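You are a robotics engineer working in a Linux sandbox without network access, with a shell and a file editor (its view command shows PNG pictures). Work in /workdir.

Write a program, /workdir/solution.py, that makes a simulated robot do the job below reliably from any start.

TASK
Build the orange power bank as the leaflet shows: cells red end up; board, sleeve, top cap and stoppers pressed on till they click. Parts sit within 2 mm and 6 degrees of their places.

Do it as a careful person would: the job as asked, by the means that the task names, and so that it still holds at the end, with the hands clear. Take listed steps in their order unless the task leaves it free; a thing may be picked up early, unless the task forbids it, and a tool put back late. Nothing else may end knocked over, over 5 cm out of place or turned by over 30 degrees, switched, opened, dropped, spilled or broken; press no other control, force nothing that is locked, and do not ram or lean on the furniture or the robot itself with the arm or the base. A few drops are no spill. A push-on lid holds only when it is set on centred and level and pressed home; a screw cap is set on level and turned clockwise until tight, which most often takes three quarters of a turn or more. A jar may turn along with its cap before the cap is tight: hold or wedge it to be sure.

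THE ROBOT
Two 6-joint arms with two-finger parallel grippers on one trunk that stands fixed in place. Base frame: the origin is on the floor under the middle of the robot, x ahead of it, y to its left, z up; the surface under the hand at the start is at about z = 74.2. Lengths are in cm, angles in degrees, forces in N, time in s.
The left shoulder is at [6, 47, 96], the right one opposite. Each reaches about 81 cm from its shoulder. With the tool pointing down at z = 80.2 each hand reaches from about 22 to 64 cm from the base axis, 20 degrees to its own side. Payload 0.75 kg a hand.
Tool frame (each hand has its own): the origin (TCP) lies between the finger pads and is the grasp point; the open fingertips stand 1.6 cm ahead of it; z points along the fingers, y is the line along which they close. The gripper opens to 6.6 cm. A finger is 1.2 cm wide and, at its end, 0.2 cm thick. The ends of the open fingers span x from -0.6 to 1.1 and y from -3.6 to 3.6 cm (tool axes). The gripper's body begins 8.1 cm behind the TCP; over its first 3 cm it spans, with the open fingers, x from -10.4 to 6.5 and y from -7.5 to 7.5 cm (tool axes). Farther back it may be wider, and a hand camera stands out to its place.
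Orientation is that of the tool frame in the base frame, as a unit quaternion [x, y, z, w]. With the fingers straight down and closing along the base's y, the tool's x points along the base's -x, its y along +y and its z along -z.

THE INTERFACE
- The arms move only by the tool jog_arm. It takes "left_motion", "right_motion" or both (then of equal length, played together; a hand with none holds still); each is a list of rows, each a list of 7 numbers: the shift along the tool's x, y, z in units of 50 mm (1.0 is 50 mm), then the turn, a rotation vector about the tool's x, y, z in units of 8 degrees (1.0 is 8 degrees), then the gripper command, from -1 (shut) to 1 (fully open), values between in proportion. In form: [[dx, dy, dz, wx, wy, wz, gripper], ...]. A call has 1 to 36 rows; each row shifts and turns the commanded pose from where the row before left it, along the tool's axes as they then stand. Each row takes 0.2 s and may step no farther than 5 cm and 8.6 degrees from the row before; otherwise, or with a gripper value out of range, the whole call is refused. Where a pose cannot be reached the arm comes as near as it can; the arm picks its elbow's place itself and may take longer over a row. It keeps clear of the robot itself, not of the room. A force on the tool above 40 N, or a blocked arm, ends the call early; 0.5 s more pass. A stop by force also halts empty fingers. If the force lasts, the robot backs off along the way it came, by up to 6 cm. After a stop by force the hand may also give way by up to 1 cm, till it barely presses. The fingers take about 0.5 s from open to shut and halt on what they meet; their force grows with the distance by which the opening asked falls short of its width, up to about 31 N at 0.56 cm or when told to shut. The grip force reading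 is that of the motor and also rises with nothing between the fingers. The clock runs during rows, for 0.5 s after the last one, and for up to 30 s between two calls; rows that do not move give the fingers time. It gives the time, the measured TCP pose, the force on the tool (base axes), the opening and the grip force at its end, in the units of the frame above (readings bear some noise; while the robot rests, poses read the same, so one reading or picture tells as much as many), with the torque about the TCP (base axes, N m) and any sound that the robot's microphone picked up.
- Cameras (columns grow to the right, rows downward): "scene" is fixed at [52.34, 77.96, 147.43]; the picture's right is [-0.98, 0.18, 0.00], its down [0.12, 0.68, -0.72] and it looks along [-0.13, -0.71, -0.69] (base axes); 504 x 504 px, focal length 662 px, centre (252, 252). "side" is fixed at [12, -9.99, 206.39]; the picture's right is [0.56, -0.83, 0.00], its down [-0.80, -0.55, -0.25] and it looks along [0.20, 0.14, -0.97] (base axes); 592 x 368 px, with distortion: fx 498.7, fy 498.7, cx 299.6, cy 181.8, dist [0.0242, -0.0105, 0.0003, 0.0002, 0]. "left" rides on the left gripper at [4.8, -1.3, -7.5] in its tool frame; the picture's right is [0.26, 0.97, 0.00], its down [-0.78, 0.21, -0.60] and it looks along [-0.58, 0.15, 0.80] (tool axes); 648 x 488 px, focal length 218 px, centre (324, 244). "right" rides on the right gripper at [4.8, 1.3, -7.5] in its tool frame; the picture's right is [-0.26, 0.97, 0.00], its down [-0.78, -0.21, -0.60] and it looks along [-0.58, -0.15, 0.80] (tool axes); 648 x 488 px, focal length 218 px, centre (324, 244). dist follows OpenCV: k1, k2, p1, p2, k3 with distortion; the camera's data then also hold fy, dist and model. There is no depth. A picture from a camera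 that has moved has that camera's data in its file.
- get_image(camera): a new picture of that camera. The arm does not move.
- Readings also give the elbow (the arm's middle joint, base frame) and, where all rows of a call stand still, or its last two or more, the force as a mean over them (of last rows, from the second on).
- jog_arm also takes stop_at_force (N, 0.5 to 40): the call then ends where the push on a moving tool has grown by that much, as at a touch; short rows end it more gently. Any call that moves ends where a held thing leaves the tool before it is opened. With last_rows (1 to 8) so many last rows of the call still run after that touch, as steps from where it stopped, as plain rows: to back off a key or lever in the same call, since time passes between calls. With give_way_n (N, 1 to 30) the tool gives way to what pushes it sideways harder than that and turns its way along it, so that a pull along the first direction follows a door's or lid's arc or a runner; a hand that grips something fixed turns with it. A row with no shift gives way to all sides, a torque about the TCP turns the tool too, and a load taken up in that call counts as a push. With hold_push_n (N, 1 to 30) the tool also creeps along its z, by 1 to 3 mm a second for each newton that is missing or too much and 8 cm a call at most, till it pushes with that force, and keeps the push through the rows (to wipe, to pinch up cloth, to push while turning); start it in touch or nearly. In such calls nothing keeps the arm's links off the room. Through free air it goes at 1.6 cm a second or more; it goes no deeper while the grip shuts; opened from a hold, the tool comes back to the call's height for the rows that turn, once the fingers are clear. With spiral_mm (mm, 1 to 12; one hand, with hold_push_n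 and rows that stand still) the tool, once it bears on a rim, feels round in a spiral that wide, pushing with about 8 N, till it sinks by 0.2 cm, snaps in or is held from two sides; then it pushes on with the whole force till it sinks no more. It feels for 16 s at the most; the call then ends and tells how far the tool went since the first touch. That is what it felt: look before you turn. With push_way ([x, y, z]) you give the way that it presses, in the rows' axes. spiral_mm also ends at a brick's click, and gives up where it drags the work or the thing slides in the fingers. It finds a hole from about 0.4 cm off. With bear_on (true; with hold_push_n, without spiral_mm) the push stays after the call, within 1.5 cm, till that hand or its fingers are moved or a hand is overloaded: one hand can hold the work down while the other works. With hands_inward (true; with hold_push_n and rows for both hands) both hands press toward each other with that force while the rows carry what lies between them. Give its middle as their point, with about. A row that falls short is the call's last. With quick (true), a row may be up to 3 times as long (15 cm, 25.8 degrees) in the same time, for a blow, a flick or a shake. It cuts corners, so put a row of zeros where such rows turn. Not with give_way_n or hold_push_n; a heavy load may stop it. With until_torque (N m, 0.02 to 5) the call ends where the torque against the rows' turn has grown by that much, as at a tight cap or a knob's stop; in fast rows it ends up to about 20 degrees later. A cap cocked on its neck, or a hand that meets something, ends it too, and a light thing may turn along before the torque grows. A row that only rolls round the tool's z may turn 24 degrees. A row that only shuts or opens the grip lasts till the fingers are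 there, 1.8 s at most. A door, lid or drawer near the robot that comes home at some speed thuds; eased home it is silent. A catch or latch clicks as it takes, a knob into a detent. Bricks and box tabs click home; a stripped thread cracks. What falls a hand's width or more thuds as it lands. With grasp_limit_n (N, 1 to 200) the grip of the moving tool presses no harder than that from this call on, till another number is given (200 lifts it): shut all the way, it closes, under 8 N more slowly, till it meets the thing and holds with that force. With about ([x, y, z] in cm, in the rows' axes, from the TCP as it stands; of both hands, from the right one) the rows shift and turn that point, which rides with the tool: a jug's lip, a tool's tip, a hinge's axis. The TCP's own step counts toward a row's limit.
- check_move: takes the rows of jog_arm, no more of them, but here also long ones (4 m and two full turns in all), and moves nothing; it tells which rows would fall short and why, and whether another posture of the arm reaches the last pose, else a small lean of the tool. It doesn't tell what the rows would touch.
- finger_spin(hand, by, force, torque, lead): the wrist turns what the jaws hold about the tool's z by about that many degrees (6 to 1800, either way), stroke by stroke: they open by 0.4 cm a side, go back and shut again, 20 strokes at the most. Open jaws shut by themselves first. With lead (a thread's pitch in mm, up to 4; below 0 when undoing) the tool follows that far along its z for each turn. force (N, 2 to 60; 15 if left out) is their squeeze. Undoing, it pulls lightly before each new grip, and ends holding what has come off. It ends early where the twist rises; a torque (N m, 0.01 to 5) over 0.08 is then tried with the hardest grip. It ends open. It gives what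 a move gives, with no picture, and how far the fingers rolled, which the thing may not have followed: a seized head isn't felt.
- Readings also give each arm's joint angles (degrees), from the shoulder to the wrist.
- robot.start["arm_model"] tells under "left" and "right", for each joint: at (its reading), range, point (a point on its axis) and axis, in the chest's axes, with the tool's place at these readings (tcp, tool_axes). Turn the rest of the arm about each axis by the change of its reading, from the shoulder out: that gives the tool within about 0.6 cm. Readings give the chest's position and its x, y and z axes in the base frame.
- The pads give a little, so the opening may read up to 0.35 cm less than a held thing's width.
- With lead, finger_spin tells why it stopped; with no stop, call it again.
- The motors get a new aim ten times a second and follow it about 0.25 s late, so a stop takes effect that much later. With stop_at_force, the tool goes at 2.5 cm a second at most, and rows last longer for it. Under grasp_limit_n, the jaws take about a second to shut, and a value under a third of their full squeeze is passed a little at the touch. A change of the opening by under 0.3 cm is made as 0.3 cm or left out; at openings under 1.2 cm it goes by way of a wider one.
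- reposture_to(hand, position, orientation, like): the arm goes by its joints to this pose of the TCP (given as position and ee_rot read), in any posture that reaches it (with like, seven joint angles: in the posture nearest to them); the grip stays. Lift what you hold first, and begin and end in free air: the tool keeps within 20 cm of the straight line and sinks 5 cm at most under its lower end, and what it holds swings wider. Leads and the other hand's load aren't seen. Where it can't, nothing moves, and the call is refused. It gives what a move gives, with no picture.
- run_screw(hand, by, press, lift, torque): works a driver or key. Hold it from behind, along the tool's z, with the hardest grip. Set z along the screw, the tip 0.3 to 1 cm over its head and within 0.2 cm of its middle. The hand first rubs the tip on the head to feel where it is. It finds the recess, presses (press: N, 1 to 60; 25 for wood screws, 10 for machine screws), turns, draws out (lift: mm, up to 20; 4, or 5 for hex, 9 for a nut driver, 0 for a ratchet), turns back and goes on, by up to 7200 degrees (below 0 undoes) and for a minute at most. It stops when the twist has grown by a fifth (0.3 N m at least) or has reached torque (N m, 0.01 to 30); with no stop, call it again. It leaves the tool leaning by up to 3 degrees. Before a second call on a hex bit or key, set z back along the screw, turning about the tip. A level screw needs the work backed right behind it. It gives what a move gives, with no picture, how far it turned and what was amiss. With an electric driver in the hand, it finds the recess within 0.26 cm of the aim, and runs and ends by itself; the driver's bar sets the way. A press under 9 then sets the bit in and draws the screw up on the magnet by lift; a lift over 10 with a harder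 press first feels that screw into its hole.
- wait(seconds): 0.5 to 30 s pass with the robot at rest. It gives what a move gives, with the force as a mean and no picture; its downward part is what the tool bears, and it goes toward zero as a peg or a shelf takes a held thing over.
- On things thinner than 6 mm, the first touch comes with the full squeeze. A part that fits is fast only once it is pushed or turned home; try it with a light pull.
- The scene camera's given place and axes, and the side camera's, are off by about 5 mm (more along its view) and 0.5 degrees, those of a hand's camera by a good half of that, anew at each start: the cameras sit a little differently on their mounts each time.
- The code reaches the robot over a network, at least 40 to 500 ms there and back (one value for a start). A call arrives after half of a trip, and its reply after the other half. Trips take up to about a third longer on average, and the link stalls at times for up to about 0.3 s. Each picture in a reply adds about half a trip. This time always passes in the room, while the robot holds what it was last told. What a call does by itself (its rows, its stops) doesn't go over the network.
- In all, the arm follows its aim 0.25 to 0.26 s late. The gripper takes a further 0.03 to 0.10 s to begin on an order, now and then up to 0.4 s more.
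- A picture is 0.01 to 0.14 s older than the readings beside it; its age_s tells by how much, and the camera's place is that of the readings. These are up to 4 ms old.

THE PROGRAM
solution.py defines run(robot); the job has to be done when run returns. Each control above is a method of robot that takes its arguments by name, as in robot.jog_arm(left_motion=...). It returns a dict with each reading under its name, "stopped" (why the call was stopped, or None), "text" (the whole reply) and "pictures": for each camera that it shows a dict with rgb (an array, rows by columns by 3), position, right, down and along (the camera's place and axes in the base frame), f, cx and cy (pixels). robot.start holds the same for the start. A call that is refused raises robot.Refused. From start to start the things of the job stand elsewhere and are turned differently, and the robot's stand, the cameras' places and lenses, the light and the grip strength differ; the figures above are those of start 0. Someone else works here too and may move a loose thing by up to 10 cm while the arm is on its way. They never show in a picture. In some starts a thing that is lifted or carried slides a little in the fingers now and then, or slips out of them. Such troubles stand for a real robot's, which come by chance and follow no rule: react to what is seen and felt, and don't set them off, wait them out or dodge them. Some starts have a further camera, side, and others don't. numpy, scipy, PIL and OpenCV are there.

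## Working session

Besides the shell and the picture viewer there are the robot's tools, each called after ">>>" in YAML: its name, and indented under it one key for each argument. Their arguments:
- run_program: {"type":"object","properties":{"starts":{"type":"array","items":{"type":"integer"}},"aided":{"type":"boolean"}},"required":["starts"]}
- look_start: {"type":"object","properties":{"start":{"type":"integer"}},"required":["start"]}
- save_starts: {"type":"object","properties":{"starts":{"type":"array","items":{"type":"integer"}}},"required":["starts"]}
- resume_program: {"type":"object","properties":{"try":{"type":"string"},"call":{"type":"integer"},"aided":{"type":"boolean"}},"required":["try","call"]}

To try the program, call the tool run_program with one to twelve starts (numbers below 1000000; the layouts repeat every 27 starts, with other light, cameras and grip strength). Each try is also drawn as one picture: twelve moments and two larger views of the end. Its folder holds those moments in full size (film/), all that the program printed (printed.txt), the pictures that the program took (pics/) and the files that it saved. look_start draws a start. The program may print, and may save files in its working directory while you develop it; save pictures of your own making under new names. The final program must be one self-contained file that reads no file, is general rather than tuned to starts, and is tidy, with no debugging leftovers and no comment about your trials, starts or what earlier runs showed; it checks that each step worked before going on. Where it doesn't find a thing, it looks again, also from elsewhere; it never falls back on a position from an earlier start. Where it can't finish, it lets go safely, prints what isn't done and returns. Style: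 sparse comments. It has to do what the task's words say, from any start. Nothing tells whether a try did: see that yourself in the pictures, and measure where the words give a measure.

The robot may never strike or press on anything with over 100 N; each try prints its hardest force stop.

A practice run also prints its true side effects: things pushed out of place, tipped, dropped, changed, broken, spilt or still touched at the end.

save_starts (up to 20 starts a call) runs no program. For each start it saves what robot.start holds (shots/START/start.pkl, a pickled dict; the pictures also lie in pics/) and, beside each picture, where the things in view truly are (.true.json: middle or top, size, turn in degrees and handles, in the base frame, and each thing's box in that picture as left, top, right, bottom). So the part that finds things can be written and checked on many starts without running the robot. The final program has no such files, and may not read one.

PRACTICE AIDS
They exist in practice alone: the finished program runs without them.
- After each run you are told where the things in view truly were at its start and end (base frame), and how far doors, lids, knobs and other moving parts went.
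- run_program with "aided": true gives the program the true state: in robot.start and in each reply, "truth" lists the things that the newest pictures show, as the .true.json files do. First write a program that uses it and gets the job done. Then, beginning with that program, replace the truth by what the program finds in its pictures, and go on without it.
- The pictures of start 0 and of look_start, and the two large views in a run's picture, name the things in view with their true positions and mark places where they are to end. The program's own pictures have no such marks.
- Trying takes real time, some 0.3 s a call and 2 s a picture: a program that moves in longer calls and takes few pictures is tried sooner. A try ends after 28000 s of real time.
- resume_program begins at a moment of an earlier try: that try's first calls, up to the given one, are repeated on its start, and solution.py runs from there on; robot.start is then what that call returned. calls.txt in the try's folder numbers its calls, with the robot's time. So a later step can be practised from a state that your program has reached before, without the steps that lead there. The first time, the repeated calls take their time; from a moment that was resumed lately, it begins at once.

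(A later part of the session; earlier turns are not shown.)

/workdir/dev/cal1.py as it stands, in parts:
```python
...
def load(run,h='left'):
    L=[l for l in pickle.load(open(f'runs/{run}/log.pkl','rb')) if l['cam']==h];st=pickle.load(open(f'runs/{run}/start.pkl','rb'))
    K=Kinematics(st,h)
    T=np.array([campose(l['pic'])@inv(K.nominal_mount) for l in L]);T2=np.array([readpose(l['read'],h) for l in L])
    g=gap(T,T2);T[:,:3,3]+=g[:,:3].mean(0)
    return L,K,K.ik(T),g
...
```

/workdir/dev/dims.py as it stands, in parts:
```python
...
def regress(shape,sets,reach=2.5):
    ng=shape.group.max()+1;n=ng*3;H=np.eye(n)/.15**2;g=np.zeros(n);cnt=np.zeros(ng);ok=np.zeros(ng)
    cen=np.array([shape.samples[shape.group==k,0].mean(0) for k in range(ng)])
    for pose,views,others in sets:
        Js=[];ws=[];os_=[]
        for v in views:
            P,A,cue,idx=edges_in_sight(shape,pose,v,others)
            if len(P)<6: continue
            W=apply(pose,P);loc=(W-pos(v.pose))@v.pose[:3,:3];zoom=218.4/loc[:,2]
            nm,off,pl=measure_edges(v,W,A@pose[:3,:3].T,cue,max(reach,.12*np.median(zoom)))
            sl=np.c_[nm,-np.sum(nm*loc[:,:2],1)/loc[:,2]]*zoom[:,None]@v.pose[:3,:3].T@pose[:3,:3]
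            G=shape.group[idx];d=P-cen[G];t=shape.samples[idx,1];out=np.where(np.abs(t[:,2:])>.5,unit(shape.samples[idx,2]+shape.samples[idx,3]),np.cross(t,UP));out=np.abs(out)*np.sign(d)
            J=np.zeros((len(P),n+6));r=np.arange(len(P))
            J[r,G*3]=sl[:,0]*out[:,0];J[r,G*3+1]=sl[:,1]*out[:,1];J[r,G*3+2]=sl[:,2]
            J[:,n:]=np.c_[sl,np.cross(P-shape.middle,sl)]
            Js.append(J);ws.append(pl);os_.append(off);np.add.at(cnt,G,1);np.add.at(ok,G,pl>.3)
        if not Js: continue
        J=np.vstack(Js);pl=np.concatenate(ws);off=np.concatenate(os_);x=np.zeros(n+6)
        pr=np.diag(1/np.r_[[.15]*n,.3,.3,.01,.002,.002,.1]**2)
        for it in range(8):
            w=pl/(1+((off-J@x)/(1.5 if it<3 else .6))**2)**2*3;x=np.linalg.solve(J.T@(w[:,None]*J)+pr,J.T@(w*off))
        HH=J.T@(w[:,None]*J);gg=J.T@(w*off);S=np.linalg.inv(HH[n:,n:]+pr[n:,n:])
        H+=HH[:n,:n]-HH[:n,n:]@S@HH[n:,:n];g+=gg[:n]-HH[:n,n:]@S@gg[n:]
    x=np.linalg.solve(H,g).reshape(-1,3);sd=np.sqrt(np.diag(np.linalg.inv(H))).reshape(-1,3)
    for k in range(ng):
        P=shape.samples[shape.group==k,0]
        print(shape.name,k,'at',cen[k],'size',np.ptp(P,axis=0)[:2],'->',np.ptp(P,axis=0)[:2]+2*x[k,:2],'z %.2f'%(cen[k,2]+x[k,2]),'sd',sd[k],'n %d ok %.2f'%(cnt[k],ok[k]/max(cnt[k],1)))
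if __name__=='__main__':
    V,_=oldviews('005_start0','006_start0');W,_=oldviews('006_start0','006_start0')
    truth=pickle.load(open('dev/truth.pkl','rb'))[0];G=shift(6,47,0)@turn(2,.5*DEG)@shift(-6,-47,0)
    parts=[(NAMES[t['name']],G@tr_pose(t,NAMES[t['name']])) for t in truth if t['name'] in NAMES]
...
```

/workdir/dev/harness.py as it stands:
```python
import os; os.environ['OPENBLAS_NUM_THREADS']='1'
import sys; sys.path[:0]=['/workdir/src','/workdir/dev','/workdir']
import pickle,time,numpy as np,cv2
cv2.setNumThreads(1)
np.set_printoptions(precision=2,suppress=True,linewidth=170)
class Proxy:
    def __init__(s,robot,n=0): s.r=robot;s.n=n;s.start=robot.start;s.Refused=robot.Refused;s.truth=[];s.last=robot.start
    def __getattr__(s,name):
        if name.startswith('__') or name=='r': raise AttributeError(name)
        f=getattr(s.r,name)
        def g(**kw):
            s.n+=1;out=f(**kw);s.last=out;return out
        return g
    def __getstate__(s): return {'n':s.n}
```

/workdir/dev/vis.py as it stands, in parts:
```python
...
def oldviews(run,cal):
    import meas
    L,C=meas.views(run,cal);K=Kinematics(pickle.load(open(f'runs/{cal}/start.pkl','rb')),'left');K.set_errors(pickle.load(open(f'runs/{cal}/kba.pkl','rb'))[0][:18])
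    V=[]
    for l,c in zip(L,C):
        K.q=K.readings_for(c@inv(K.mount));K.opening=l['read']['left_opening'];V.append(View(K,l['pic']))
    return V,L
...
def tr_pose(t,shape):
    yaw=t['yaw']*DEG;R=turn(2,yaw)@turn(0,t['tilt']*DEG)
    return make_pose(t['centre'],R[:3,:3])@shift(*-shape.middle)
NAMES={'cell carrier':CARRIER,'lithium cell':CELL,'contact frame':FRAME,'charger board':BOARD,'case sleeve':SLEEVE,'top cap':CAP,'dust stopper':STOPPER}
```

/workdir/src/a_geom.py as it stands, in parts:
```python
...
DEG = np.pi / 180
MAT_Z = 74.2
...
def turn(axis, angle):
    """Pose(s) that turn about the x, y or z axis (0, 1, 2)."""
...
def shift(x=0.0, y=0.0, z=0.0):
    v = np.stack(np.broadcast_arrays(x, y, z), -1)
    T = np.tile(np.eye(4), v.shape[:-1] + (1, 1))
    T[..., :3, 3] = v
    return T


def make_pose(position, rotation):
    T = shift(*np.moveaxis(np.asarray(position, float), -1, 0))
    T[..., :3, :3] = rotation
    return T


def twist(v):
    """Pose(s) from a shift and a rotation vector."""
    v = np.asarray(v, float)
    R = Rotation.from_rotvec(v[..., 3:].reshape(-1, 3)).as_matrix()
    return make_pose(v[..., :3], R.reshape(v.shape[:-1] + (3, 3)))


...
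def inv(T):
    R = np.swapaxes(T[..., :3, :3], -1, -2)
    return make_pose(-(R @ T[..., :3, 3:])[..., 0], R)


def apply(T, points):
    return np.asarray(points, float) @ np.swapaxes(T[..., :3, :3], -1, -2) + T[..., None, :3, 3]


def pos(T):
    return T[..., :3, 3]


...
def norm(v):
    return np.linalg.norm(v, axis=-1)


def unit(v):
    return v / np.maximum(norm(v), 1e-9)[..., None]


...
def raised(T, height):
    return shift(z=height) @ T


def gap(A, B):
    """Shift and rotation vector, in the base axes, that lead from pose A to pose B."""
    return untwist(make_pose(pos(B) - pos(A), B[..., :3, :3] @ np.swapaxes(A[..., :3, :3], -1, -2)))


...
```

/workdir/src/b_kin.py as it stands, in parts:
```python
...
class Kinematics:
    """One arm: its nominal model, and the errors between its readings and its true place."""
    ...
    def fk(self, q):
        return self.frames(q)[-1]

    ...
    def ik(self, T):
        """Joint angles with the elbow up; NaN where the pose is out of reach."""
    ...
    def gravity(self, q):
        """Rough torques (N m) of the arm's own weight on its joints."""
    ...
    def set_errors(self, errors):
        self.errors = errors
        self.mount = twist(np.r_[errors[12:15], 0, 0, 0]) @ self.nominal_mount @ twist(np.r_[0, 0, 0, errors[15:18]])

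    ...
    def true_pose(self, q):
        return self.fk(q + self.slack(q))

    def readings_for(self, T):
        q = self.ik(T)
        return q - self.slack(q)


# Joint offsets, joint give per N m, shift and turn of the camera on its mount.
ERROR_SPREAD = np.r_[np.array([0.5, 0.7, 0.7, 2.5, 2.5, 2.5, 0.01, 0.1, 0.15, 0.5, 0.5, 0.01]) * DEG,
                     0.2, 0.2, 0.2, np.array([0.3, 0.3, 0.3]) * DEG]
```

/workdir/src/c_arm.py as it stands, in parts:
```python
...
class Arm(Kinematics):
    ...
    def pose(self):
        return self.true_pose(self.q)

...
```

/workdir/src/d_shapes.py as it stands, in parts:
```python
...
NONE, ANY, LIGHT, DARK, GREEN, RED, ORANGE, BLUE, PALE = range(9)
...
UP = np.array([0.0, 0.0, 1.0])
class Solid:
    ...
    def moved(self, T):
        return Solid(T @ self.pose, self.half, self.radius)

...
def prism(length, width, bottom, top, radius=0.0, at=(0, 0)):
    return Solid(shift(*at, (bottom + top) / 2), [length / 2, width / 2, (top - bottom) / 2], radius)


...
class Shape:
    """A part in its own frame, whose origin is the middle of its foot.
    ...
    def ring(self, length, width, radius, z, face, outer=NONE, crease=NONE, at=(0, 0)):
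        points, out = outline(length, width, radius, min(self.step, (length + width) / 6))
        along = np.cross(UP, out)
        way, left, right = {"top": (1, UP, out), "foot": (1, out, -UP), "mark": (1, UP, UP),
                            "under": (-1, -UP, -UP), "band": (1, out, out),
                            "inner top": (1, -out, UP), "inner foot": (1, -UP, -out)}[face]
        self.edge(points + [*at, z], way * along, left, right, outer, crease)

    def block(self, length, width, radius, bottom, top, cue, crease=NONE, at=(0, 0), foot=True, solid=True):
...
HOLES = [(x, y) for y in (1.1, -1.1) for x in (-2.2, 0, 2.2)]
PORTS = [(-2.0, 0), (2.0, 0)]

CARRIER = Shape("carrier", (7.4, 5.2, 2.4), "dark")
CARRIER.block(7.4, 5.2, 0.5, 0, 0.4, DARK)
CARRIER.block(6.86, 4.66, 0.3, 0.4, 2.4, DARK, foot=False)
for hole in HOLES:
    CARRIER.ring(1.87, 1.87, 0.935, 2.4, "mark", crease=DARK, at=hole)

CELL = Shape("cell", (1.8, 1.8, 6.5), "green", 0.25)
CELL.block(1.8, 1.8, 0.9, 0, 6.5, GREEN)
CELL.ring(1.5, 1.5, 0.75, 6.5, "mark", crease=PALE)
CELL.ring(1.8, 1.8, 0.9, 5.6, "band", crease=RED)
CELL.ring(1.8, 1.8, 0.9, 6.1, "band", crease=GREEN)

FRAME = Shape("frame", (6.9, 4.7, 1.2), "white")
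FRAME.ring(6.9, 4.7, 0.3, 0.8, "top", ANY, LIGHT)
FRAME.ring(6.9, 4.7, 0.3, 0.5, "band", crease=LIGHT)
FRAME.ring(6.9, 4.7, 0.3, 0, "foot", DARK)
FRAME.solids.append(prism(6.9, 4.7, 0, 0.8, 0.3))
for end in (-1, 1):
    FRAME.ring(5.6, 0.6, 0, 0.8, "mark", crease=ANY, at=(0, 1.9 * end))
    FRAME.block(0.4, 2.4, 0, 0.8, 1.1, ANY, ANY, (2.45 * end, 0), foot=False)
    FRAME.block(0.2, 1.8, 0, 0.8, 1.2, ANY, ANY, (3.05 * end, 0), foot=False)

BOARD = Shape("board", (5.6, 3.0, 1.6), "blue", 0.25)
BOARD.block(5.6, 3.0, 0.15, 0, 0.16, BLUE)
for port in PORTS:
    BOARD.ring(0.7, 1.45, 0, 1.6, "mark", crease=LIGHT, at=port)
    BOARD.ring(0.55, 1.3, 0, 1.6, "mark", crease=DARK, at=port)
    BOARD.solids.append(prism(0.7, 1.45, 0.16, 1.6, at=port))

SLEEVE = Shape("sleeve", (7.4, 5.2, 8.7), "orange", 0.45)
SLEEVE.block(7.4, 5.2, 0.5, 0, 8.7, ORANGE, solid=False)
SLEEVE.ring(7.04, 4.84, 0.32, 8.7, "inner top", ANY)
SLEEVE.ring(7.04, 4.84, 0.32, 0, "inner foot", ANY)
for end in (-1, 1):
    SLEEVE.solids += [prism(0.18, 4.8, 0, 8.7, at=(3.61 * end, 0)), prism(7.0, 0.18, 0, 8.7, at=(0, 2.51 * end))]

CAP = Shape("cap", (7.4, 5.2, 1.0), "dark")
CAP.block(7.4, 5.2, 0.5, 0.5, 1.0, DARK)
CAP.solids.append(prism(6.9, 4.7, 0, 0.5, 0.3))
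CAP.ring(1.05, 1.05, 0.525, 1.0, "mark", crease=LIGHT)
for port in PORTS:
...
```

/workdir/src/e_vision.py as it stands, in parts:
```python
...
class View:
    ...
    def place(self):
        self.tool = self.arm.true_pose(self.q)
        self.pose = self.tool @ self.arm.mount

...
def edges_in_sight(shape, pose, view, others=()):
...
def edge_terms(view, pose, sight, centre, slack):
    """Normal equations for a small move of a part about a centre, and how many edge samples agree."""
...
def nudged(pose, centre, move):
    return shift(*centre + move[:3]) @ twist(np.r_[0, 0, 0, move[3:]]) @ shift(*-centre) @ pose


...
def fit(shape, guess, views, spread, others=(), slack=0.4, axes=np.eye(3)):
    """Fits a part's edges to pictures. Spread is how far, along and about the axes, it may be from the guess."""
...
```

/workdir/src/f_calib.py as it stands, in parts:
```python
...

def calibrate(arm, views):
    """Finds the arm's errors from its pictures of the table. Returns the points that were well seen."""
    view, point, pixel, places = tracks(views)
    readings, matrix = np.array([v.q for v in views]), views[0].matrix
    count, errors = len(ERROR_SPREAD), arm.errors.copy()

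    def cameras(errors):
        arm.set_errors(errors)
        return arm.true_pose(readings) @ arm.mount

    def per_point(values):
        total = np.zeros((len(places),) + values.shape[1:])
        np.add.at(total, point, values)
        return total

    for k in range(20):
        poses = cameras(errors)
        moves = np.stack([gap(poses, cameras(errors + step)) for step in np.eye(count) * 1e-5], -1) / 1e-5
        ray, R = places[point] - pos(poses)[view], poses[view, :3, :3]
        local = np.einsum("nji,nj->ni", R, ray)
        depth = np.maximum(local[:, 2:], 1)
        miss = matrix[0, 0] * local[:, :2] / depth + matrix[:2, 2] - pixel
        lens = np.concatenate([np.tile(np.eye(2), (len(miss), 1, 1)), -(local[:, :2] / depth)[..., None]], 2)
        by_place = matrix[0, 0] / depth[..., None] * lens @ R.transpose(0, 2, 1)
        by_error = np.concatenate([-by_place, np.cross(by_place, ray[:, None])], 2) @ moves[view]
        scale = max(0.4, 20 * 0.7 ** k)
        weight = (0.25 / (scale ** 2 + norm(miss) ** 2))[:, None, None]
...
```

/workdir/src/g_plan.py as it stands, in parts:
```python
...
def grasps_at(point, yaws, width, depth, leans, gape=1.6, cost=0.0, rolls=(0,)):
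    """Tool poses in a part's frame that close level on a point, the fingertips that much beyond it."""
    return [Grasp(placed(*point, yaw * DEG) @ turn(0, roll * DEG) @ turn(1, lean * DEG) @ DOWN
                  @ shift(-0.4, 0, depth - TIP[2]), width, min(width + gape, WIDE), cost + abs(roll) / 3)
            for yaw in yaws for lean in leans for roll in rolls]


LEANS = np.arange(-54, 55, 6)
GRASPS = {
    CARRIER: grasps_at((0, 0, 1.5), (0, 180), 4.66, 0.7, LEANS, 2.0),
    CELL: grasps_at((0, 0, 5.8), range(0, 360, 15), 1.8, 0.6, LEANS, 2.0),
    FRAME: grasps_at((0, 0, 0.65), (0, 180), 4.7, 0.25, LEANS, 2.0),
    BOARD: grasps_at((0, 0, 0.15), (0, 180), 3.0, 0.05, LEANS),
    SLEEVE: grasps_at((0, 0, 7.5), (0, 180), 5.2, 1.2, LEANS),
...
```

View /workdir/v/a.png

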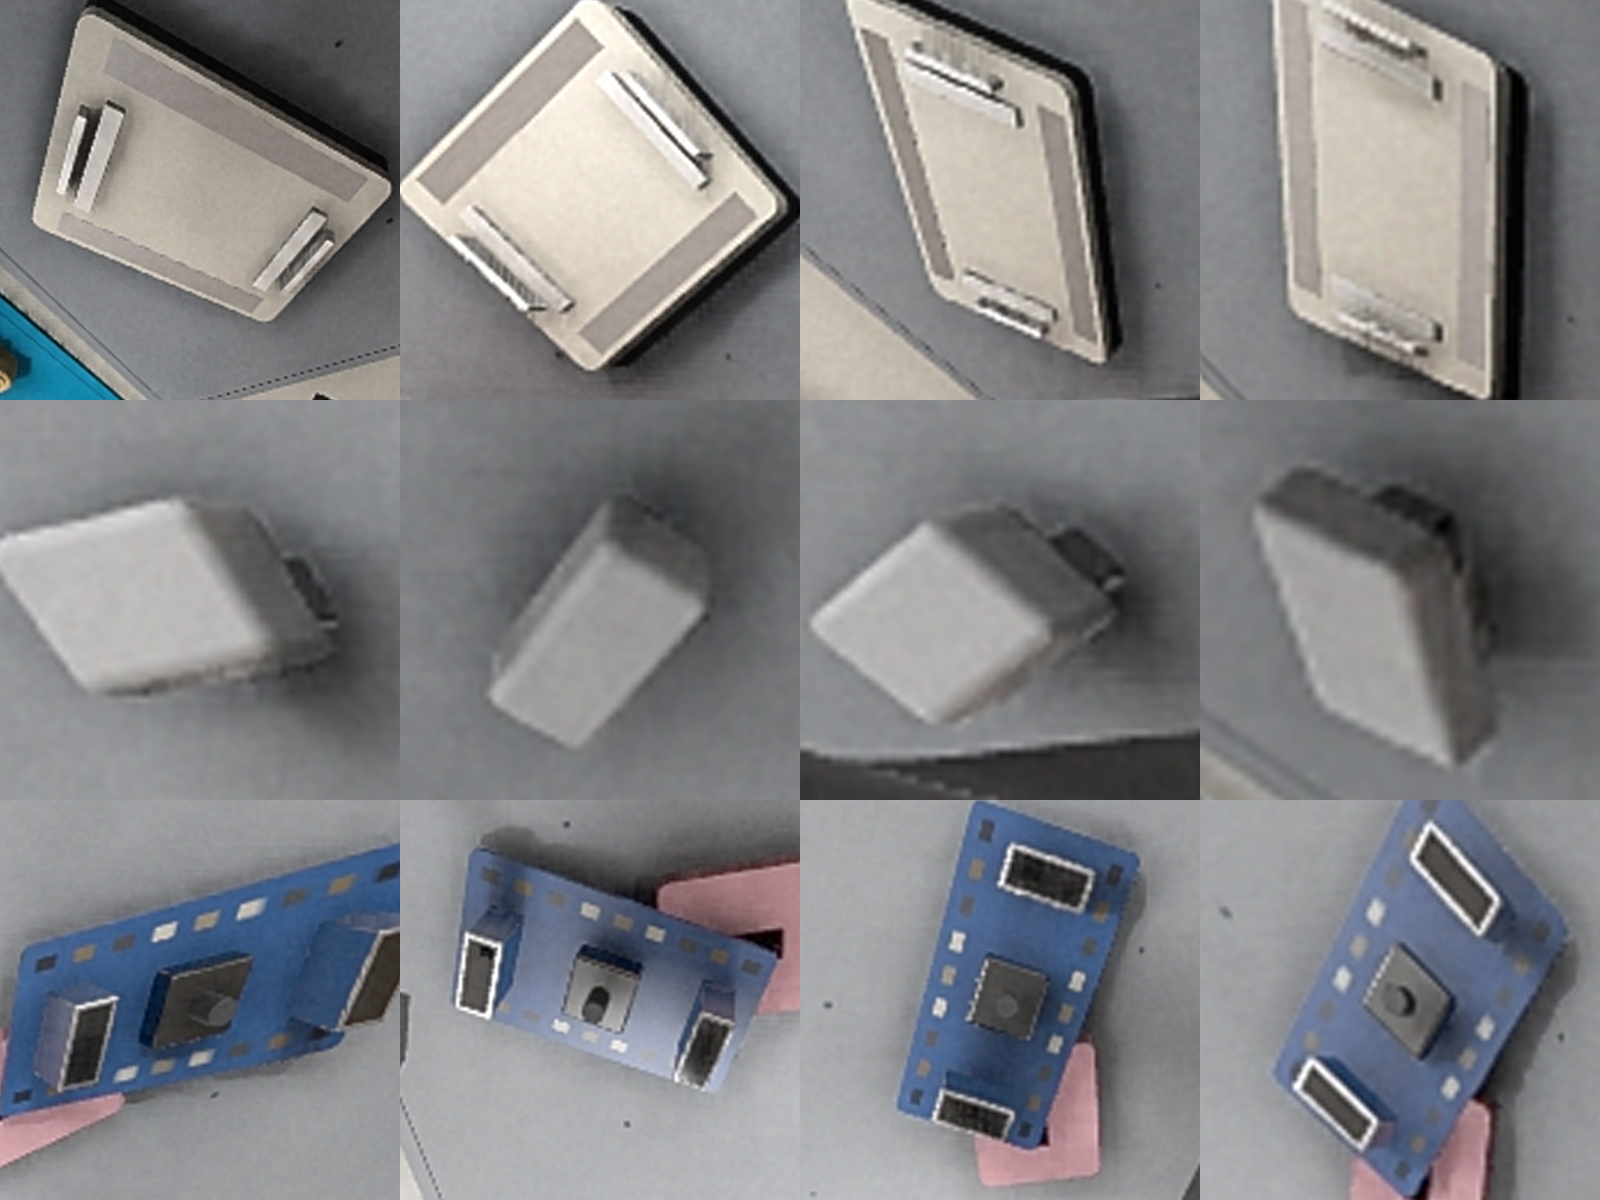

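```bash
cd /workdir; python3 - <<'E'
s=open('src/d_shapes.py').read()
a=s.index('CARRIER = Shape')
s=s[:a]+'''CARRIER = Shape("carrier", (7.4, 5.2, 2.4), "dark")
CARRIER.block(7.4, 5.2, 0.5, 0, 0.4, DARK)
CARRIER.block(6.9, 4.7, 0.3, 0.4, 2.4, DARK, foot=False)
for hole in HOLES:
    CARRIER.ring(1.86, 1.86, 0.93, 2.4, "mark", crease=DARK, at=hole)

CELL = Shape("cell", (1.8, 1.8, 6.5), "green", 0.25)
CELL.block(1.8, 1.8, 0.9, 0.08, 6.42, GREEN, solid=False)
CELL.solids.append(prism(1.8, 1.8, 0, 6.5, 0.9))
CELL.ring(1.48, 1.48, 0.74, 6.5, "mark", crease=PALE)
CELL.ring(1.82, 1.82, 0.91, 5.8, "band", crease=RED)
CELL.ring(1.82, 1.82, 0.91, 6.25, "band", crease=GREEN)

FRAME = Shape("frame", (6.9, 4.7, 1.2), "white")
FRAME.ring(6.9, 4.7, 0.3, 0.8, "top", ANY, LIGHT)
FRAME.ring(6.9, 4.7, 0.3, 0.5, "band", crease=LIGHT)
FRAME.ring(6.9, 4.7, 0.3, 0, "foot", DARK)
FRAME.solids.append(prism(6.9, 4.7, 0, 0.8, 0.3))
for end in (-1, 1):
    FRAME.ring(5.6, 0.6, 0, 0.8, "mark", crease=ANY, at=(0, 1.9 * end))
    FRAME.block(0.4, 2.4, 0, 0.8, 1.05, ANY, ANY, (2.45 * end, 0), foot=False)
    FRAME.block(0.2, 1.7, 0, 0.8, 1.2, ANY, ANY, (3.0 * end, 0), foot=False)

BOARD = Shape("board", (5.6, 3.0, 1.6), "blue", 0.25)
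BOARD.block(5.6, 3.0, 0.15, 0, 0.16, BLUE)
BOARD.block(1.2, 1.2, 0, 0.16, 0.6, NONE, foot=False)
for port in PORTS:
    BOARD.ring(0.7, 1.45, 0, 1.6, "mark", crease=LIGHT, at=port)
    BOARD.ring(0.46, 1.2, 0, 1.6, "mark", crease=DARK, at=port)
    BOARD.solids.append(prism(0.7, 1.45, 0.16, 1.6, at=port))

SLEEVE = Shape("sleeve", (7.4, 5.2, 8.7), "orange", 0.45)
SLEEVE.block(7.4, 5.2, 0.5, 0, 8.7, ORANGE, solid=False)
SLEEVE.ring(7.04, 4.84, 0.32, 8.7, "inner top", ANY)
SLEEVE.ring(7.04, 4.84, 0.32, 0, "inner foot", ANY)
for end in (-1, 1):
    SLEEVE.solids += [prism(0.18, 4.8, 0, 8.7, at=(3.61 * end, 0)), prism(7.0, 0.18, 0, 8.7, at=(0, 2.51 * end))]

CAP = Shape("cap", (7.4, 5.2, 1.0), "dark")
CAP.block(7.4, 5.2, 0.5, 0.45, 1.0, DARK)
CAP.solids.append(prism(6.9, 4.7, 0, 0.5, 0.3))
CAP.ring(1.0, 1.0, 0.5, 1.05, "mark", crease=LIGHT)
for port in PORTS:
    CAP.ring(0.55, 1.28, 0, 1.0, "mark", crease=DARK, at=port)

STOPPER = Shape("stopper", (1.0, 1.8, 1.2), "grey", 0.15)
STOPPER.block(0.92, 1.72, 0.1, 0.54, 1.16, ANY, LIGHT, solid=False)
STOPPER.solids.append(prism(1.0, 1.8, 0.5, 1.2, 0.1))
STOPPER.block(0.45, 1.2, 0, 0, 0.5, ANY)
'''
open('src/d_shapes.py','w').write(s)
s=open('dev/dims.py').read()
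s=s.replace("G=shift(6,47,0)@turn(2,.5*DEG)@shift(-6,-47,0)","G=shift(.45,-.03,0)")
s=s.replace("        print(shape.name,k,","        if cnt[k]>20: print(shape.name,k,").replace("'sd',sd[k],","")
open('dev/dims.py','w').write(s)
s=open('src/g_plan.py').read()
s=s.replace("grasps_at((0, 0, 0.15), (0, 180), 3.0, 0.05, LEANS)","grasps_at((0, 0, 1.1), (90, 270), 4.7, 0.45, LEANS)").replace("4.66, 0.7","4.7, 0.7")
open('src/g_plan.py','w').write(s)
E
python3 dev/dims.py
```

```text
carrier [-0.048 -0.005 -0.001] 0.8034751823560111
cell [ 0.111 -0.078  0.004] 0.7199865715000193
cell [ 0.068 -0.061  0.003] 0.7357780949404851
cell [ 0.01  -0.067  0.003] 0.6862401853995235
cell [ 0.089 -0.061  0.003] 0.7399713622259959
cell [ 0.001 -0.065  0.001] 0.7094357527982657
cell [ 0.002 -0.049  0.002] 0.6603870974678994
frame [-0.004 -0.065  0.006] 0.7371228285267337
board [0.078 0.022 0.127] 0.8135878906422708
sleeve [ 0.028 -0.102  0.006] 0.8332571641179028
cap [ 0.057 -0.027  0.004] 0.8732481365749318
stopper [-0.049 -0.125  0.001] 0.8024069039929701
stopper [-0.017 -0.169  0.002] 0.733780155717694
carrier 0 at [ 0.  -0.   0.4] size [7.4 5.2] -> [7.438 5.229] z 0.38 n 146 ok 1.00
carrier 1 at [ 0. -0.  0.] size [7.4 5.2] -> [7.324 5.117] z 0.02 n 578 ok 1.00
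carrier 2 at [ 0.  -0.   2.4] size [6.9 4.7] -> [6.875 4.683] z 2.37 n 728 ok 0.86
carrier 3 at [ 0.  -0.   1.4] size [6.895 4.695] -> [6.826 4.609] z 1.40 n 190 ok 0.96
carrier 4 at [-2.2  1.1  2.4] size [1.824 1.824] -> [1.782 1.786] z 2.39 n 330 ok 1.00
carrier 5 at [-0.   1.1  2.4] size [1.824 1.824] -> [1.778 1.788] z 2.39 n 342 ok 1.00
carrier 6 at [2.2 1.1 2.4] size [1.824 1.824] -> [1.776 1.79 ] z 2.39 n 327 ok 1.00
carrier 7 at [-2.2 -1.1  2.4] size [1.824 1.824] -> [1.778 1.792] z 2.40 n 327 ok 1.00
carrier 8 at [-0.  -1.1  2.4] size [1.824 1.824] -> [1.767 1.798] z 2.40 n 328 ok 0.99
carrier 9 at [ 2.2 -1.1  2.4] size [1.824 1.824] -> [1.775 1.8  ] z 2.40 n 299 ok 1.00
cell 0 at [-0.    0.    6.42] size [1.785 1.785] -> [1.843 1.823] z 6.53 n 1575 ok 0.88
cell 1 at [-0.    0.    0.08] size [1.785 1.785] -> [1.752 1.739] z 0.28 n 1341 ok 0.95
cell 2 at [-0.   -0.    3.25] size [1.785 1.785] -> [1.78  1.784] z 3.25 n 6451 ok 0.88
cell 3 at [-0.  -0.   6.5] size [1.462 1.462] -> [1.453 1.45 ] z 6.55 n 2504 ok 1.00
cell 4 at [-0.  -0.   5.8] size [1.804 1.804] -> [1.913 1.898] z 5.89 n 1323 ok 0.81
cell 5 at [-0.   -0.    6.25] size [1.804 1.804] -> [1.767 1.762] z 6.33 n 1316 ok 0.99
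frame 0 at [ 0.  -0.   0.8] size [6.9 4.7] -> [6.896 4.748] z 0.85 n 1287 ok 1.00
frame 1 at [ 0.  -0.   0.5] size [6.9 4.7] -> [6.922 4.667] z 0.76 n 569 ok 1.00
frame 2 at [ 0. -0.  0.] size [6.9 4.7] -> [6.997 4.799] z 0.16 n 569 ok 0.99
frame 3 at [ 0.  -1.9  0.8] size [5.6 0.6] -> [5.627 0.827] z 0.76 n 777 ok 0.96
frame 4 at [-2.45  0.    1.05] size [0.4 2.4] -> [0.397 2.341] z 1.05 n 345 ok 0.99
frame 5 at [-3.  -0.   1.2] size [0.2 1.7] -> [0.24  1.612] z 1.19 n 259 ok 0.97
frame 6 at [0.  1.9 0.8] size [5.6 0.6] -> [5.591 0.772] z 0.94 n 694 ok 0.96
frame 7 at [2.45 0.   1.05] size [0.4 2.4] -> [0.325 2.389] z 1.10 n 306 ok 0.96
frame 8 at [ 3.  -0.   1.2] size [0.2 1.7] -> [0.222 1.723] z 1.27 n 226 ok 0.97
board 0 at [-0.   -0.    0.16] size [5.6 3. ] -> [5.598 3.036] z 0.15 n 817 ok 0.82
board 1 at [-0. -0.  0.] size [5.6 3. ] -> [5.578 2.991] z 0.01 n 468 ok 0.98
board 3 at [-2.  -0.   1.6] size [0.7  1.45] -> [0.69  1.442] z 1.58 n 291 ok 0.93
board 4 at [-2.   0.   1.6] size [0.46 1.2 ] -> [0.409 1.144] z 1.61 n 225 ok 1.00
board 5 at [ 2.  -0.   1.6] size [0.7  1.45] -> [0.727 1.463] z 1.59 n 386 ok 0.97
board 6 at [2.  0.  1.6] size [0.46 1.2 ] -> [0.378 1.114] z 1.59 n 301 ok 1.00
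sleeve 0 at [-0.  -0.   8.7] size [7.4 5.2] -> [7.333 5.181] z 8.63 n 432 ok 1.00
sleeve 1 at [-0. -0.  0.] size [7.4 5.2] -> [7.419 5.093] z -0.04 n 613 ok 1.00
sleeve 2 at [-0.    0.    4.35] size [7.391 5.191] -> [7.388 5.107] z 4.35 n 511 ok 1.00
sleeve 3 at [ 0.  -0.   8.7] size [7.04 4.84] -> [7.076 4.78 ] z 8.65 n 49 ok 0.96
sleeve 4 at [ 0. -0.  0.] size [7.04 4.84] -> [7.104 4.892] z -0.06 n 399 ok 0.99
cap 0 at [ 0. -0.  1.] size [7.4 5.2] -> [7.399 5.202] z 1.03 n 769 ok 1.00
cap 1 at [ 0.   -0.    0.45] size [7.4 5.2] -> [7.327 5.173] z 0.45 n 565 ok 0.96
cap 2 at [-0.    0.    1.05] size [0.924 0.924] -> [0.944 0.922] z 1.10 n 171 ok 1.00
cap 3 at [-2.  0.  1.] size [0.55 1.28] -> [0.532 1.274] z 1.05 n 251 ok 1.00
cap 4 at [2. 0. 1.] size [0.55 1.28] -> [0.541 1.277] z 1.04 n 258 ok 1.00
stopper 0 at [0.   0.   1.16] size [0.92 1.72] -> [0.922 1.752] z 1.22 n 1424 ok 1.00
stopper 1 at [0.   0.   0.54] size [0.92 1.72] -> [0.736 1.641] z 0.60 n 607 ok 0.97
stopper 2 at [-0.    0.    0.85] size [0.918 1.718] -> [0.871 1.614] z 0.85 n 75 ok 0.99
stopper 4 at [ 0. -0.  0.] size [0.45 1.2 ] -> [0.442 1.169] z 0.11 n 183 ok 0.97
```

```bash
cd /workdir; python3 - <<'E'
s=open('src/d_shapes.py').read()
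s=s.replace('''CELL.block(1.8, 1.8, 0.9, 0.08, 6.42, GREEN, solid=False)''','''CELL.block(1.8, 1.8, 0.9, 0.2, 6.5, GREEN, solid=False)''')
s=s.replace('CELL.ring(1.82, 1.82, 0.91, 5.8,','CELL.ring(1.82, 1.82, 0.91, 5.8,').replace('0.91, 6.25,','0.91, 6.3,')
s=s.replace('''FRAME.ring(6.9, 4.7, 0.3, 0.8, "top", ANY, LIGHT)
FRAME.ring(6.9, 4.7, 0.3, 0.5, "band", crease=LIGHT)
''','''FRAME.ring(6.9, 4.7, 0.3, 0.82, "top", ANY, LIGHT)
''').replace('FRAME.ring(5.6, 0.6, 0, 0.8, "mark", crease=ANY','FRAME.ring(5.6, 0.6, 0, 0.82, "mark", crease=DARK')
s=s.replace('BOARD.ring(0.46, 1.2,','BOARD.ring(0.42, 1.16,').replace('CARRIER.ring(1.86, 1.86, 0.93','CARRIER.ring(1.84, 1.84, 0.92')
s=s.replace('STOPPER.block(0.92, 1.72, 0.1, 0.54, 1.16,','STOPPER.block(0.92, 1.74, 0.1, 0.54, 1.2,')
open('src/d_shapes.py','w').write(s)
s=open('src/b_kin.py').read()
s=s.replace("return self.fk(q + self.slack(q))","return raised(self.fk(q + self.slack(q)), self.errors[18])")
s=s.replace("        q = self.ik(T)\n        return q - self.slack(q)","        q = self.ik(raised(T, -self.errors[18]))\n        return q - self.slack(q)")
s=s.replace("shift and turn of the camera on its mount.","shift and turn of the camera on its mount, height of the shoulder.").replace("np.array([0.3, 0.3, 0.3]) * DEG]","np.array([0.3, 0.3, 0.3]) * DEG, 0.4]")
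open('src/b_kin.py','w').write(s)
s=open('src/f_calib.py').read()
s=s.replace('''    def cameras(errors):
        arm.set_errors(errors)
        return arm.true_pose(readings) @ arm.mount

''','')
s=s.replace('''        poses = cameras(errors)
        moves = np.stack([gap(poses, cameras(errors + step)) for step in np.eye(count) * 1e-5], -1) / 1e-5
''','''        poses, moves = cameras(arm, errors, readings)
''').replace("count, errors = len(ERROR_SPREAD), arm.errors.copy()","errors = arm.errors")
s=s.replace('''def calibrate(''','''def cameras(arm, errors, readings):
    """Gives the arm these errors. Returns its camera's poses, and how they move with each error."""
    poses = []
    for step in np.eye(len(errors) + 1, len(errors)) * 1e-5:
        arm.set_errors(errors + step)
        poses.append(arm.true_pose(readings) @ arm.mount)
    return poses[-1], np.moveaxis(gap(poses[-1], np.array(poses[:-1])), 0, -1) / 1e-5


def calibrate(''')
s+='''

def recalibrate(arm, views, parts):
    """Refines the arm's errors and the parts' poses together, by the parts' edges and the mat under them."""
    readings, errors = np.array([view.q for view in views]), arm.errors
    for k, slack in enumerate([0.3, 0.2, 0.1, 0, 0, 0]):
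        _, moves = cameras(arm, errors, readings)
        for view in views:
            view.place()
        if k % 3 == 0:
            sights = [[edges_in_sight(part.shape, part.pose, view, solids_of(parts, part)) for view in views]
                      for part in parts]
        H, g, links = np.diag(ERROR_SPREAD ** -2), -errors / ERROR_SPREAD ** 2, []
        for part, sight in zip(parts, sights):
            rest = gap(part.middle, resting(part.shape, part.pose, MAT_Z) @ shift(*part.shape.middle))
            firm = np.array([0, 0, 1 / 0.01, 1 / 0.003, 1 / 0.003, 0]) ** 2
            own = np.diag(4 + firm / (1 + norm(rest * [0, 0, 1, 4, 4, 0] / (0.05 + slack)) ** 4) ** 2)
            pull, link = own @ rest, 0
            for view, move, seen in zip(views, moves, sight):
                A, b, _, _ = edge_terms(view, part.pose, seen, pos(part.middle), slack)
                # The readings' own scatter bounds what one picture can tell.
                damping = np.linalg.inv(np.eye(6) + A * READING_SCATTER ** 2)
                A, b = damping @ A, damping @ b
                D = -np.vstack([move[:3] + np.cross(move[3:].T, pos(part.middle) - pos(view.pose)).T, move[3:]])
                own, pull, link = own + A, pull + b, link + A @ D
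                H, g = H + D.T @ A @ D, g + D.T @ b
            solver = np.linalg.inv(own)
            H, g = H - link.T @ solver @ link, g - link.T @ solver @ pull
            links.append((solver @ pull, solver @ link))
        step = np.linalg.solve(H, g)
        errors = errors + step
        for part, (move, link) in zip(parts, links):
            part.pose = nudged(part.pose, pos(part.middle), move - link @ step)
    arm.set_errors(errors)
    arm.cal_H = H  #DBG
    for view in views:
        view.place()


READING_SCATTER = np.array([0.03, 0.03, 0.03, 0.002, 0.002, 0.002])
'''
open('src/f_calib.py','w').write(s)
s=open('src/d_shapes.py').read()
s+='''

class Part:
    def __init__(self, shape, pose):
        self.shape, self.pose = shape, pose
        self.seat = None

    @property
    def middle(self):
        return self.pose @ shift(*self.shape.middle)

    @property
    def solids(self):
        return [solid.moved(self.pose) for solid in self.shape.solids]


def solids_of(parts, *but):
    return [solid for part in parts if part not in but for solid in part.solids]


def resting(shape, pose, floor):
    """The nearest pose in which the part lies flat on a floor."""
    R = pose[:3, :3]
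    face = np.abs(R[2]).argmax()
    up = R[:, face] * np.sign(R[2, face])
    if shape is CELL and face < 2:
        up = unit(UP - R[:, 2] * R[2, 2])
    axis = np.cross(up, UP)
    R = Rotation.from_rotvec(unit(axis) * np.arcsin(min(norm(axis), 1))).as_matrix() @ R
    return make_pose([*apply(pose, shape.middle)[0, :2], floor + shape.size[face] / 2], R) @ shift(*-shape.middle)
'''
open('src/d_shapes.py','w').write(s)
E
cat > dev/t4.py <<'E'
from vis import *
from harness import *
from g_plan import *
def truth_parts(layout):
    P=[Part(NAMES[t['name']],tr_pose(t,NAMES[t['name']])) for t in pickle.load(open('/workdir/dev/truth.pkl','rb'))[layout%27] if t['name'] in NAMES]
    return P
def aided_parts(L,V,layout):
    P=truth_parts(layout);T0=[p.middle for p in P]
    big=[p for p in P if p.shape in(CARRIER,SLEEVE,CAP)]
    d=[]
    for p in big:
        T=p.pose
        for sl in(1.2,.5): T=fit(p.shape,T,V,[1,1,1,.03,.03,.05],slack=sl).pose
        d.append(gap(p.middle,T@shift(*p.shape.middle))[:3])
    d=np.median(d,0)
    for p in P: p.pose=shift(*d)@p.pose
    for p in P:
        for sl in(.6,.3): p.pose=fit(p.shape,p.pose,V,[.5,.5,.2,.1,.1,.1],solids_of(P,p),sl).pose
    recalibrate(L,V,P)
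    return P,T0
if __name__=='__main__':
    L,R,V,_,n=pickle.load(open(f'runs/{sys.argv[1]}/survey.pkl','rb'));L.set_errors(np.r_[L.errors,0][:19]);U=np.r_[[DEG]*12,1,1,1,[DEG]*3,1]
    np.set_printoptions(precision=2)
    print(L.errors/U);t=time.time()
    P,T0=aided_parts(L,V,int(sys.argv[1].split('start')[1]));print(L.errors/U,time.time()-t);t=time.time()
    recalibrate(L,V,P);print(L.errors/U,time.time()-t);print(np.sqrt(np.diag(np.linalg.inv(L.cal_H)))/U)
    for p,T in zip(P,T0):
        f=fit(p.shape,p.pose,V,[.5,.5,.5,.1,.1,.1],solids_of(P,p));g=gap(T,f.pose@shift(*p.shape.middle));print(p.shape.name,g[:3],g[3:]/DEG,'%.2f'%f.support,f.count)
E
python3 dev/t4.py 015_start14
```

```text
[ 0.   -0.38 -0.28 -0.66  3.31 -0.41  0.   -0.03  0.05  0.18 -0.35  0.   -0.22  0.15  0.14  0.12  0.12  0.07  0.  ]
[-0.02  0.8  -0.54 -0.56  3.19 -0.49  0.   -0.08  0.05  0.55  0.01  0.   -0.23  0.18  0.24  0.16  0.1   0.06  0.18] 2.678389310836792
[-0.02  0.78 -0.51 -0.55  3.2  -0.49  0.   -0.08  0.04  0.54 -0.01 -0.   -0.23  0.18  0.23  0.16  0.1   0.06  0.18] 0.7250866889953613
[0.17 0.11 0.1  0.02 0.04 0.3  0.01 0.01 0.04 0.14 0.15 0.01 0.02 0.03 0.04 0.03 0.18 0.24 0.07]
carrier [-0.79  0.11  0.05] [ 0.23 -0.07  0.53] 0.84 1855
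cell [-0.84  0.19  0.1 ] [ 0.09 -0.86  4.13] 0.73 1135
cell [-0.87  0.23  0.08] [  0.41  -0.67 -50.99] 0.73 1011
cell [-0.74  0.12  0.03] [-0.21 -0.55 31.18] 0.77 855
cell [-0.82  0.14  0.  ] [ 0.03  0.17 -2.93] 0.78 685
cell [-0.83  0.1  -0.  ] [ 0.16  0.15 -7.67] 0.81 550
cell [-0.81  0.14 -0.  ] [-0.16  0.02 10.49] 0.75 847
frame [-0.73  0.16  0.05] [ 0.16 -0.16  0.14] 0.74 2112
board [-0.77  0.03  0.01] [ 0.82 -0.31  0.57] 0.71 892
sleeve [-0.72  0.11  0.01] [ 0.61 -0.01  0.54] 0.91 516
cap [-0.87  0.21  0.07] [0.09 0.63 0.08] 0.89 591
stopper [-0.78  0.03 -0.06] [-0.22 -0.93  1.18] 0.78 302
stopper [-0.73  0.07 -0.15] [ 1.48  0.74 -0.09] 0.76 391
```

```bash
cd /workdir; cat > dev/t5.py <<'E'
from t4 import *
import f_calib,b_kin
class K2(Kinematics):
    def set_errors(s,e):
        e=np.r_[e,np.zeros(30)][:30];Kinematics.set_errors(s,e)
        if not hasattr(s,'l0'): s.l0=(s.upper,s.fore,s.hand)
        s.upper,s.fore,s.hand=np.array(s.l0)+e[21:24]
    def true_pose(s,q):
        e=s.errors;B=shift(*s.shoulder)@twist(np.r_[0,0,0,e[19:21],0])@shift(*-s.shoulder)
        return raised(B@s.fk(q+s.slack(q)+e[24:30]*np.tanh(s.gravity(q)/.03)),e[18])
U=np.r_[[DEG]*12,1,1,1,[DEG]*3,1,DEG,DEG,1,1,1,[DEG]*6]
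for run in ('006_start0','006_start8','015_start14'):
    if run[:3]=='006': V,_=oldviews(run,run);V=V[::2];K=V[0].arm
    else: K,_,V,_,_=pickle.load(open(f'runs/{run}/survey.pkl','rb'))
    K.__class__=K2;e0=K.errors
    for name,extra in (('base',[1e-5]*11),('tilt',[DEG,DEG]+[1e-5]*9),('all',[DEG,DEG,.3,.3,.3,1e-5,1e-5,1e-5,.5*DEG,.5*DEG,1e-5])):
        f_calib.ERROR_SPREAD=np.r_[b_kin.ERROR_SPREAD,extra];K.set_errors(e0)
        for v in V:v.place()
        P,T0=aided_parts(K,V,int(run.split('start')[1]));recalibrate(K,V,P)
        F=[fit(p.shape,p.pose,V,[.5,.5,.5,.1,.1,.1],solids_of(P,p)) for p in P];G=np.array([gap(T,f.pose@shift(*p.shape.middle)) for p,T,f in zip(P,T0,F)])
        np.set_printoptions(precision=2,linewidth=250)
        print(run,name,'sup %.3f'%np.mean([f.support for f in F]),G[:,:3].mean(0),G[:,:3].std(0),'\n  ',K.errors/U)
    print('  sd',np.sqrt(np.diag(np.linalg.inv(K.cal_H)))/U)
E
sed -i 's/^        self.errors = errors$/        self.errors = errors = np.r_[errors, 0][:max(19, len(errors))]  #DBG\n        self.errors = errors/' src/b_kin.py; python3 dev/t5.py
```

```text
006_start0 base sup 0.781 [ 0.55 -0.18  0.03] [0.05 0.06 0.05] 
   [ 0.    0.18 -0.05  0.46 -1.41  1.32  0.   -0.03 -0.03  0.06  0.2  -0.    0.02 -0.02  0.06  0.09  0.2   0.13  0.21 -0.    0.    0.    0.    0.    0.    0.   -0.   -0.    0.   -0.  ]
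006_start0 tilt sup 0.780 [ 0.46 -0.16  0.04] [0.05 0.06 0.03] 
   [-0.02 -0.1   0.04  0.45 -1.39  1.32  0.   -0.02 -0.04 -0.08  0.14 -0.    0.02 -0.03  0.02  0.09  0.2   0.13  0.26  0.02  0.31  0.   -0.    0.    0.   -0.    0.   -0.   -0.   -0.  ]
006_start0 all sup 0.783 [ 0.55 -0.23  0.03] [0.07 0.08 0.03] 
   [-0.02 -0.26  0.06  0.45 -1.38  1.33  0.   -0.   -0.01  0.03  0.06  0.    0.04 -0.03  0.02  0.07  0.2   0.13  0.23  0.    0.28  0.14  0.11  0.03  0.   -0.    0.   -0.02  0.   -0.  ]
  sd [0.14 0.1  0.05 0.01 0.02 0.3  0.01 0.01 0.02 0.07 0.06 0.01 0.01 0.03 0.17 0.01 0.18 0.24 0.04 0.03 0.04 0.01 0.04 0.17 0.   0.   0.   0.01 0.01 0.  ]
006_start8 base sup 0.706 [ 0.6  -0.66  0.04] [0.2  0.14 0.04] 
   [-0.01  0.69 -0.52  1.8  -1.83 -1.81  0.   -0.04 -0.02 -0.06  0.07  0.    0.08 -0.1   0.07  0.14  0.16  0.17  0.29  0.   -0.    0.    0.    0.    0.    0.   -0.   -0.   -0.    0.  ]
006_start8 tilt sup 0.705 [ 0.64 -0.65  0.03] [0.2  0.14 0.03] 
   [ 0.01  0.69 -0.5   1.81 -1.81 -1.82  0.   -0.04 -0.03 -0.08  0.04  0.    0.08 -0.09  0.06  0.15  0.15  0.16  0.22  0.12 -0.13  0.    0.    0.    0.    0.   -0.   -0.   -0.    0.  ]
006_start8 all sup 0.710 [ 0.79 -0.75  0.03] [0.21 0.16 0.03] 
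   [ 0.01  0.41 -0.47  1.81 -1.8  -1.82  0.   -0.01  0.02  0.05 -0.03  0.    0.1  -0.09  0.04  0.13  0.14  0.15  0.22  0.08 -0.18  0.19  0.2   0.08  0.    0.   -0.   -0.02 -0.    0.  ]
  sd [0.14 0.1  0.05 0.01 0.02 0.3  0.01 0.01 0.02 0.07 0.06 0.01 0.01 0.03 0.17 0.01 0.18 0.24 0.04 0.03 0.04 0.02 0.04 0.17 0.   0.   0.   0.01 0.01 0.  ]
015_start14 base sup 0.785 [-0.79  0.13  0.01] [0.05 0.06 0.06] 
   [-0.02  0.78 -0.51 -0.56  3.2  -0.49  0.   -0.08  0.04  0.54 -0.   -0.   -0.23  0.18  0.23  0.16  0.1   0.06  0.18 -0.    0.    0.    0.    0.    0.    0.   -0.    0.    0.   -0.  ]
015_start14 tilt sup 0.805 [-0.99  0.21  0.02] [0.06 0.08 0.03] 
   [-0.02 -0.72  0.12 -0.73  3.27 -0.38  0.   -0.01 -0.07  0.06 -0.32  0.   -0.2   0.16  0.16  0.1   0.09  0.05  0.15  0.17  0.94  0.   -0.    0.    0.   -0.    0.    0.    0.    0.  ]
015_start14 all sup 0.809 [-0.95  0.17  0.02] [0.07 0.1  0.03] 
   [-0.03 -0.44 -0.22 -0.65  3.29 -0.42  0.   -0.05  0.03  0.18 -0.42  0.   -0.2   0.16  0.07  0.09  0.09  0.05  0.09  0.24  0.91  0.14 -0.05  0.15  0.   -0.   -0.    0.01  0.02  0.  ]
  sd [0.17 0.17 0.14 0.04 0.04 0.3  0.01 0.02 0.05 0.18 0.17 0.01 0.02 0.03 0.17 0.03 0.18 0.24 0.08 0.05 0.07 0.03 0.05 0.17 0.   0.   0.   0.02 0.01 0.  ]
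```

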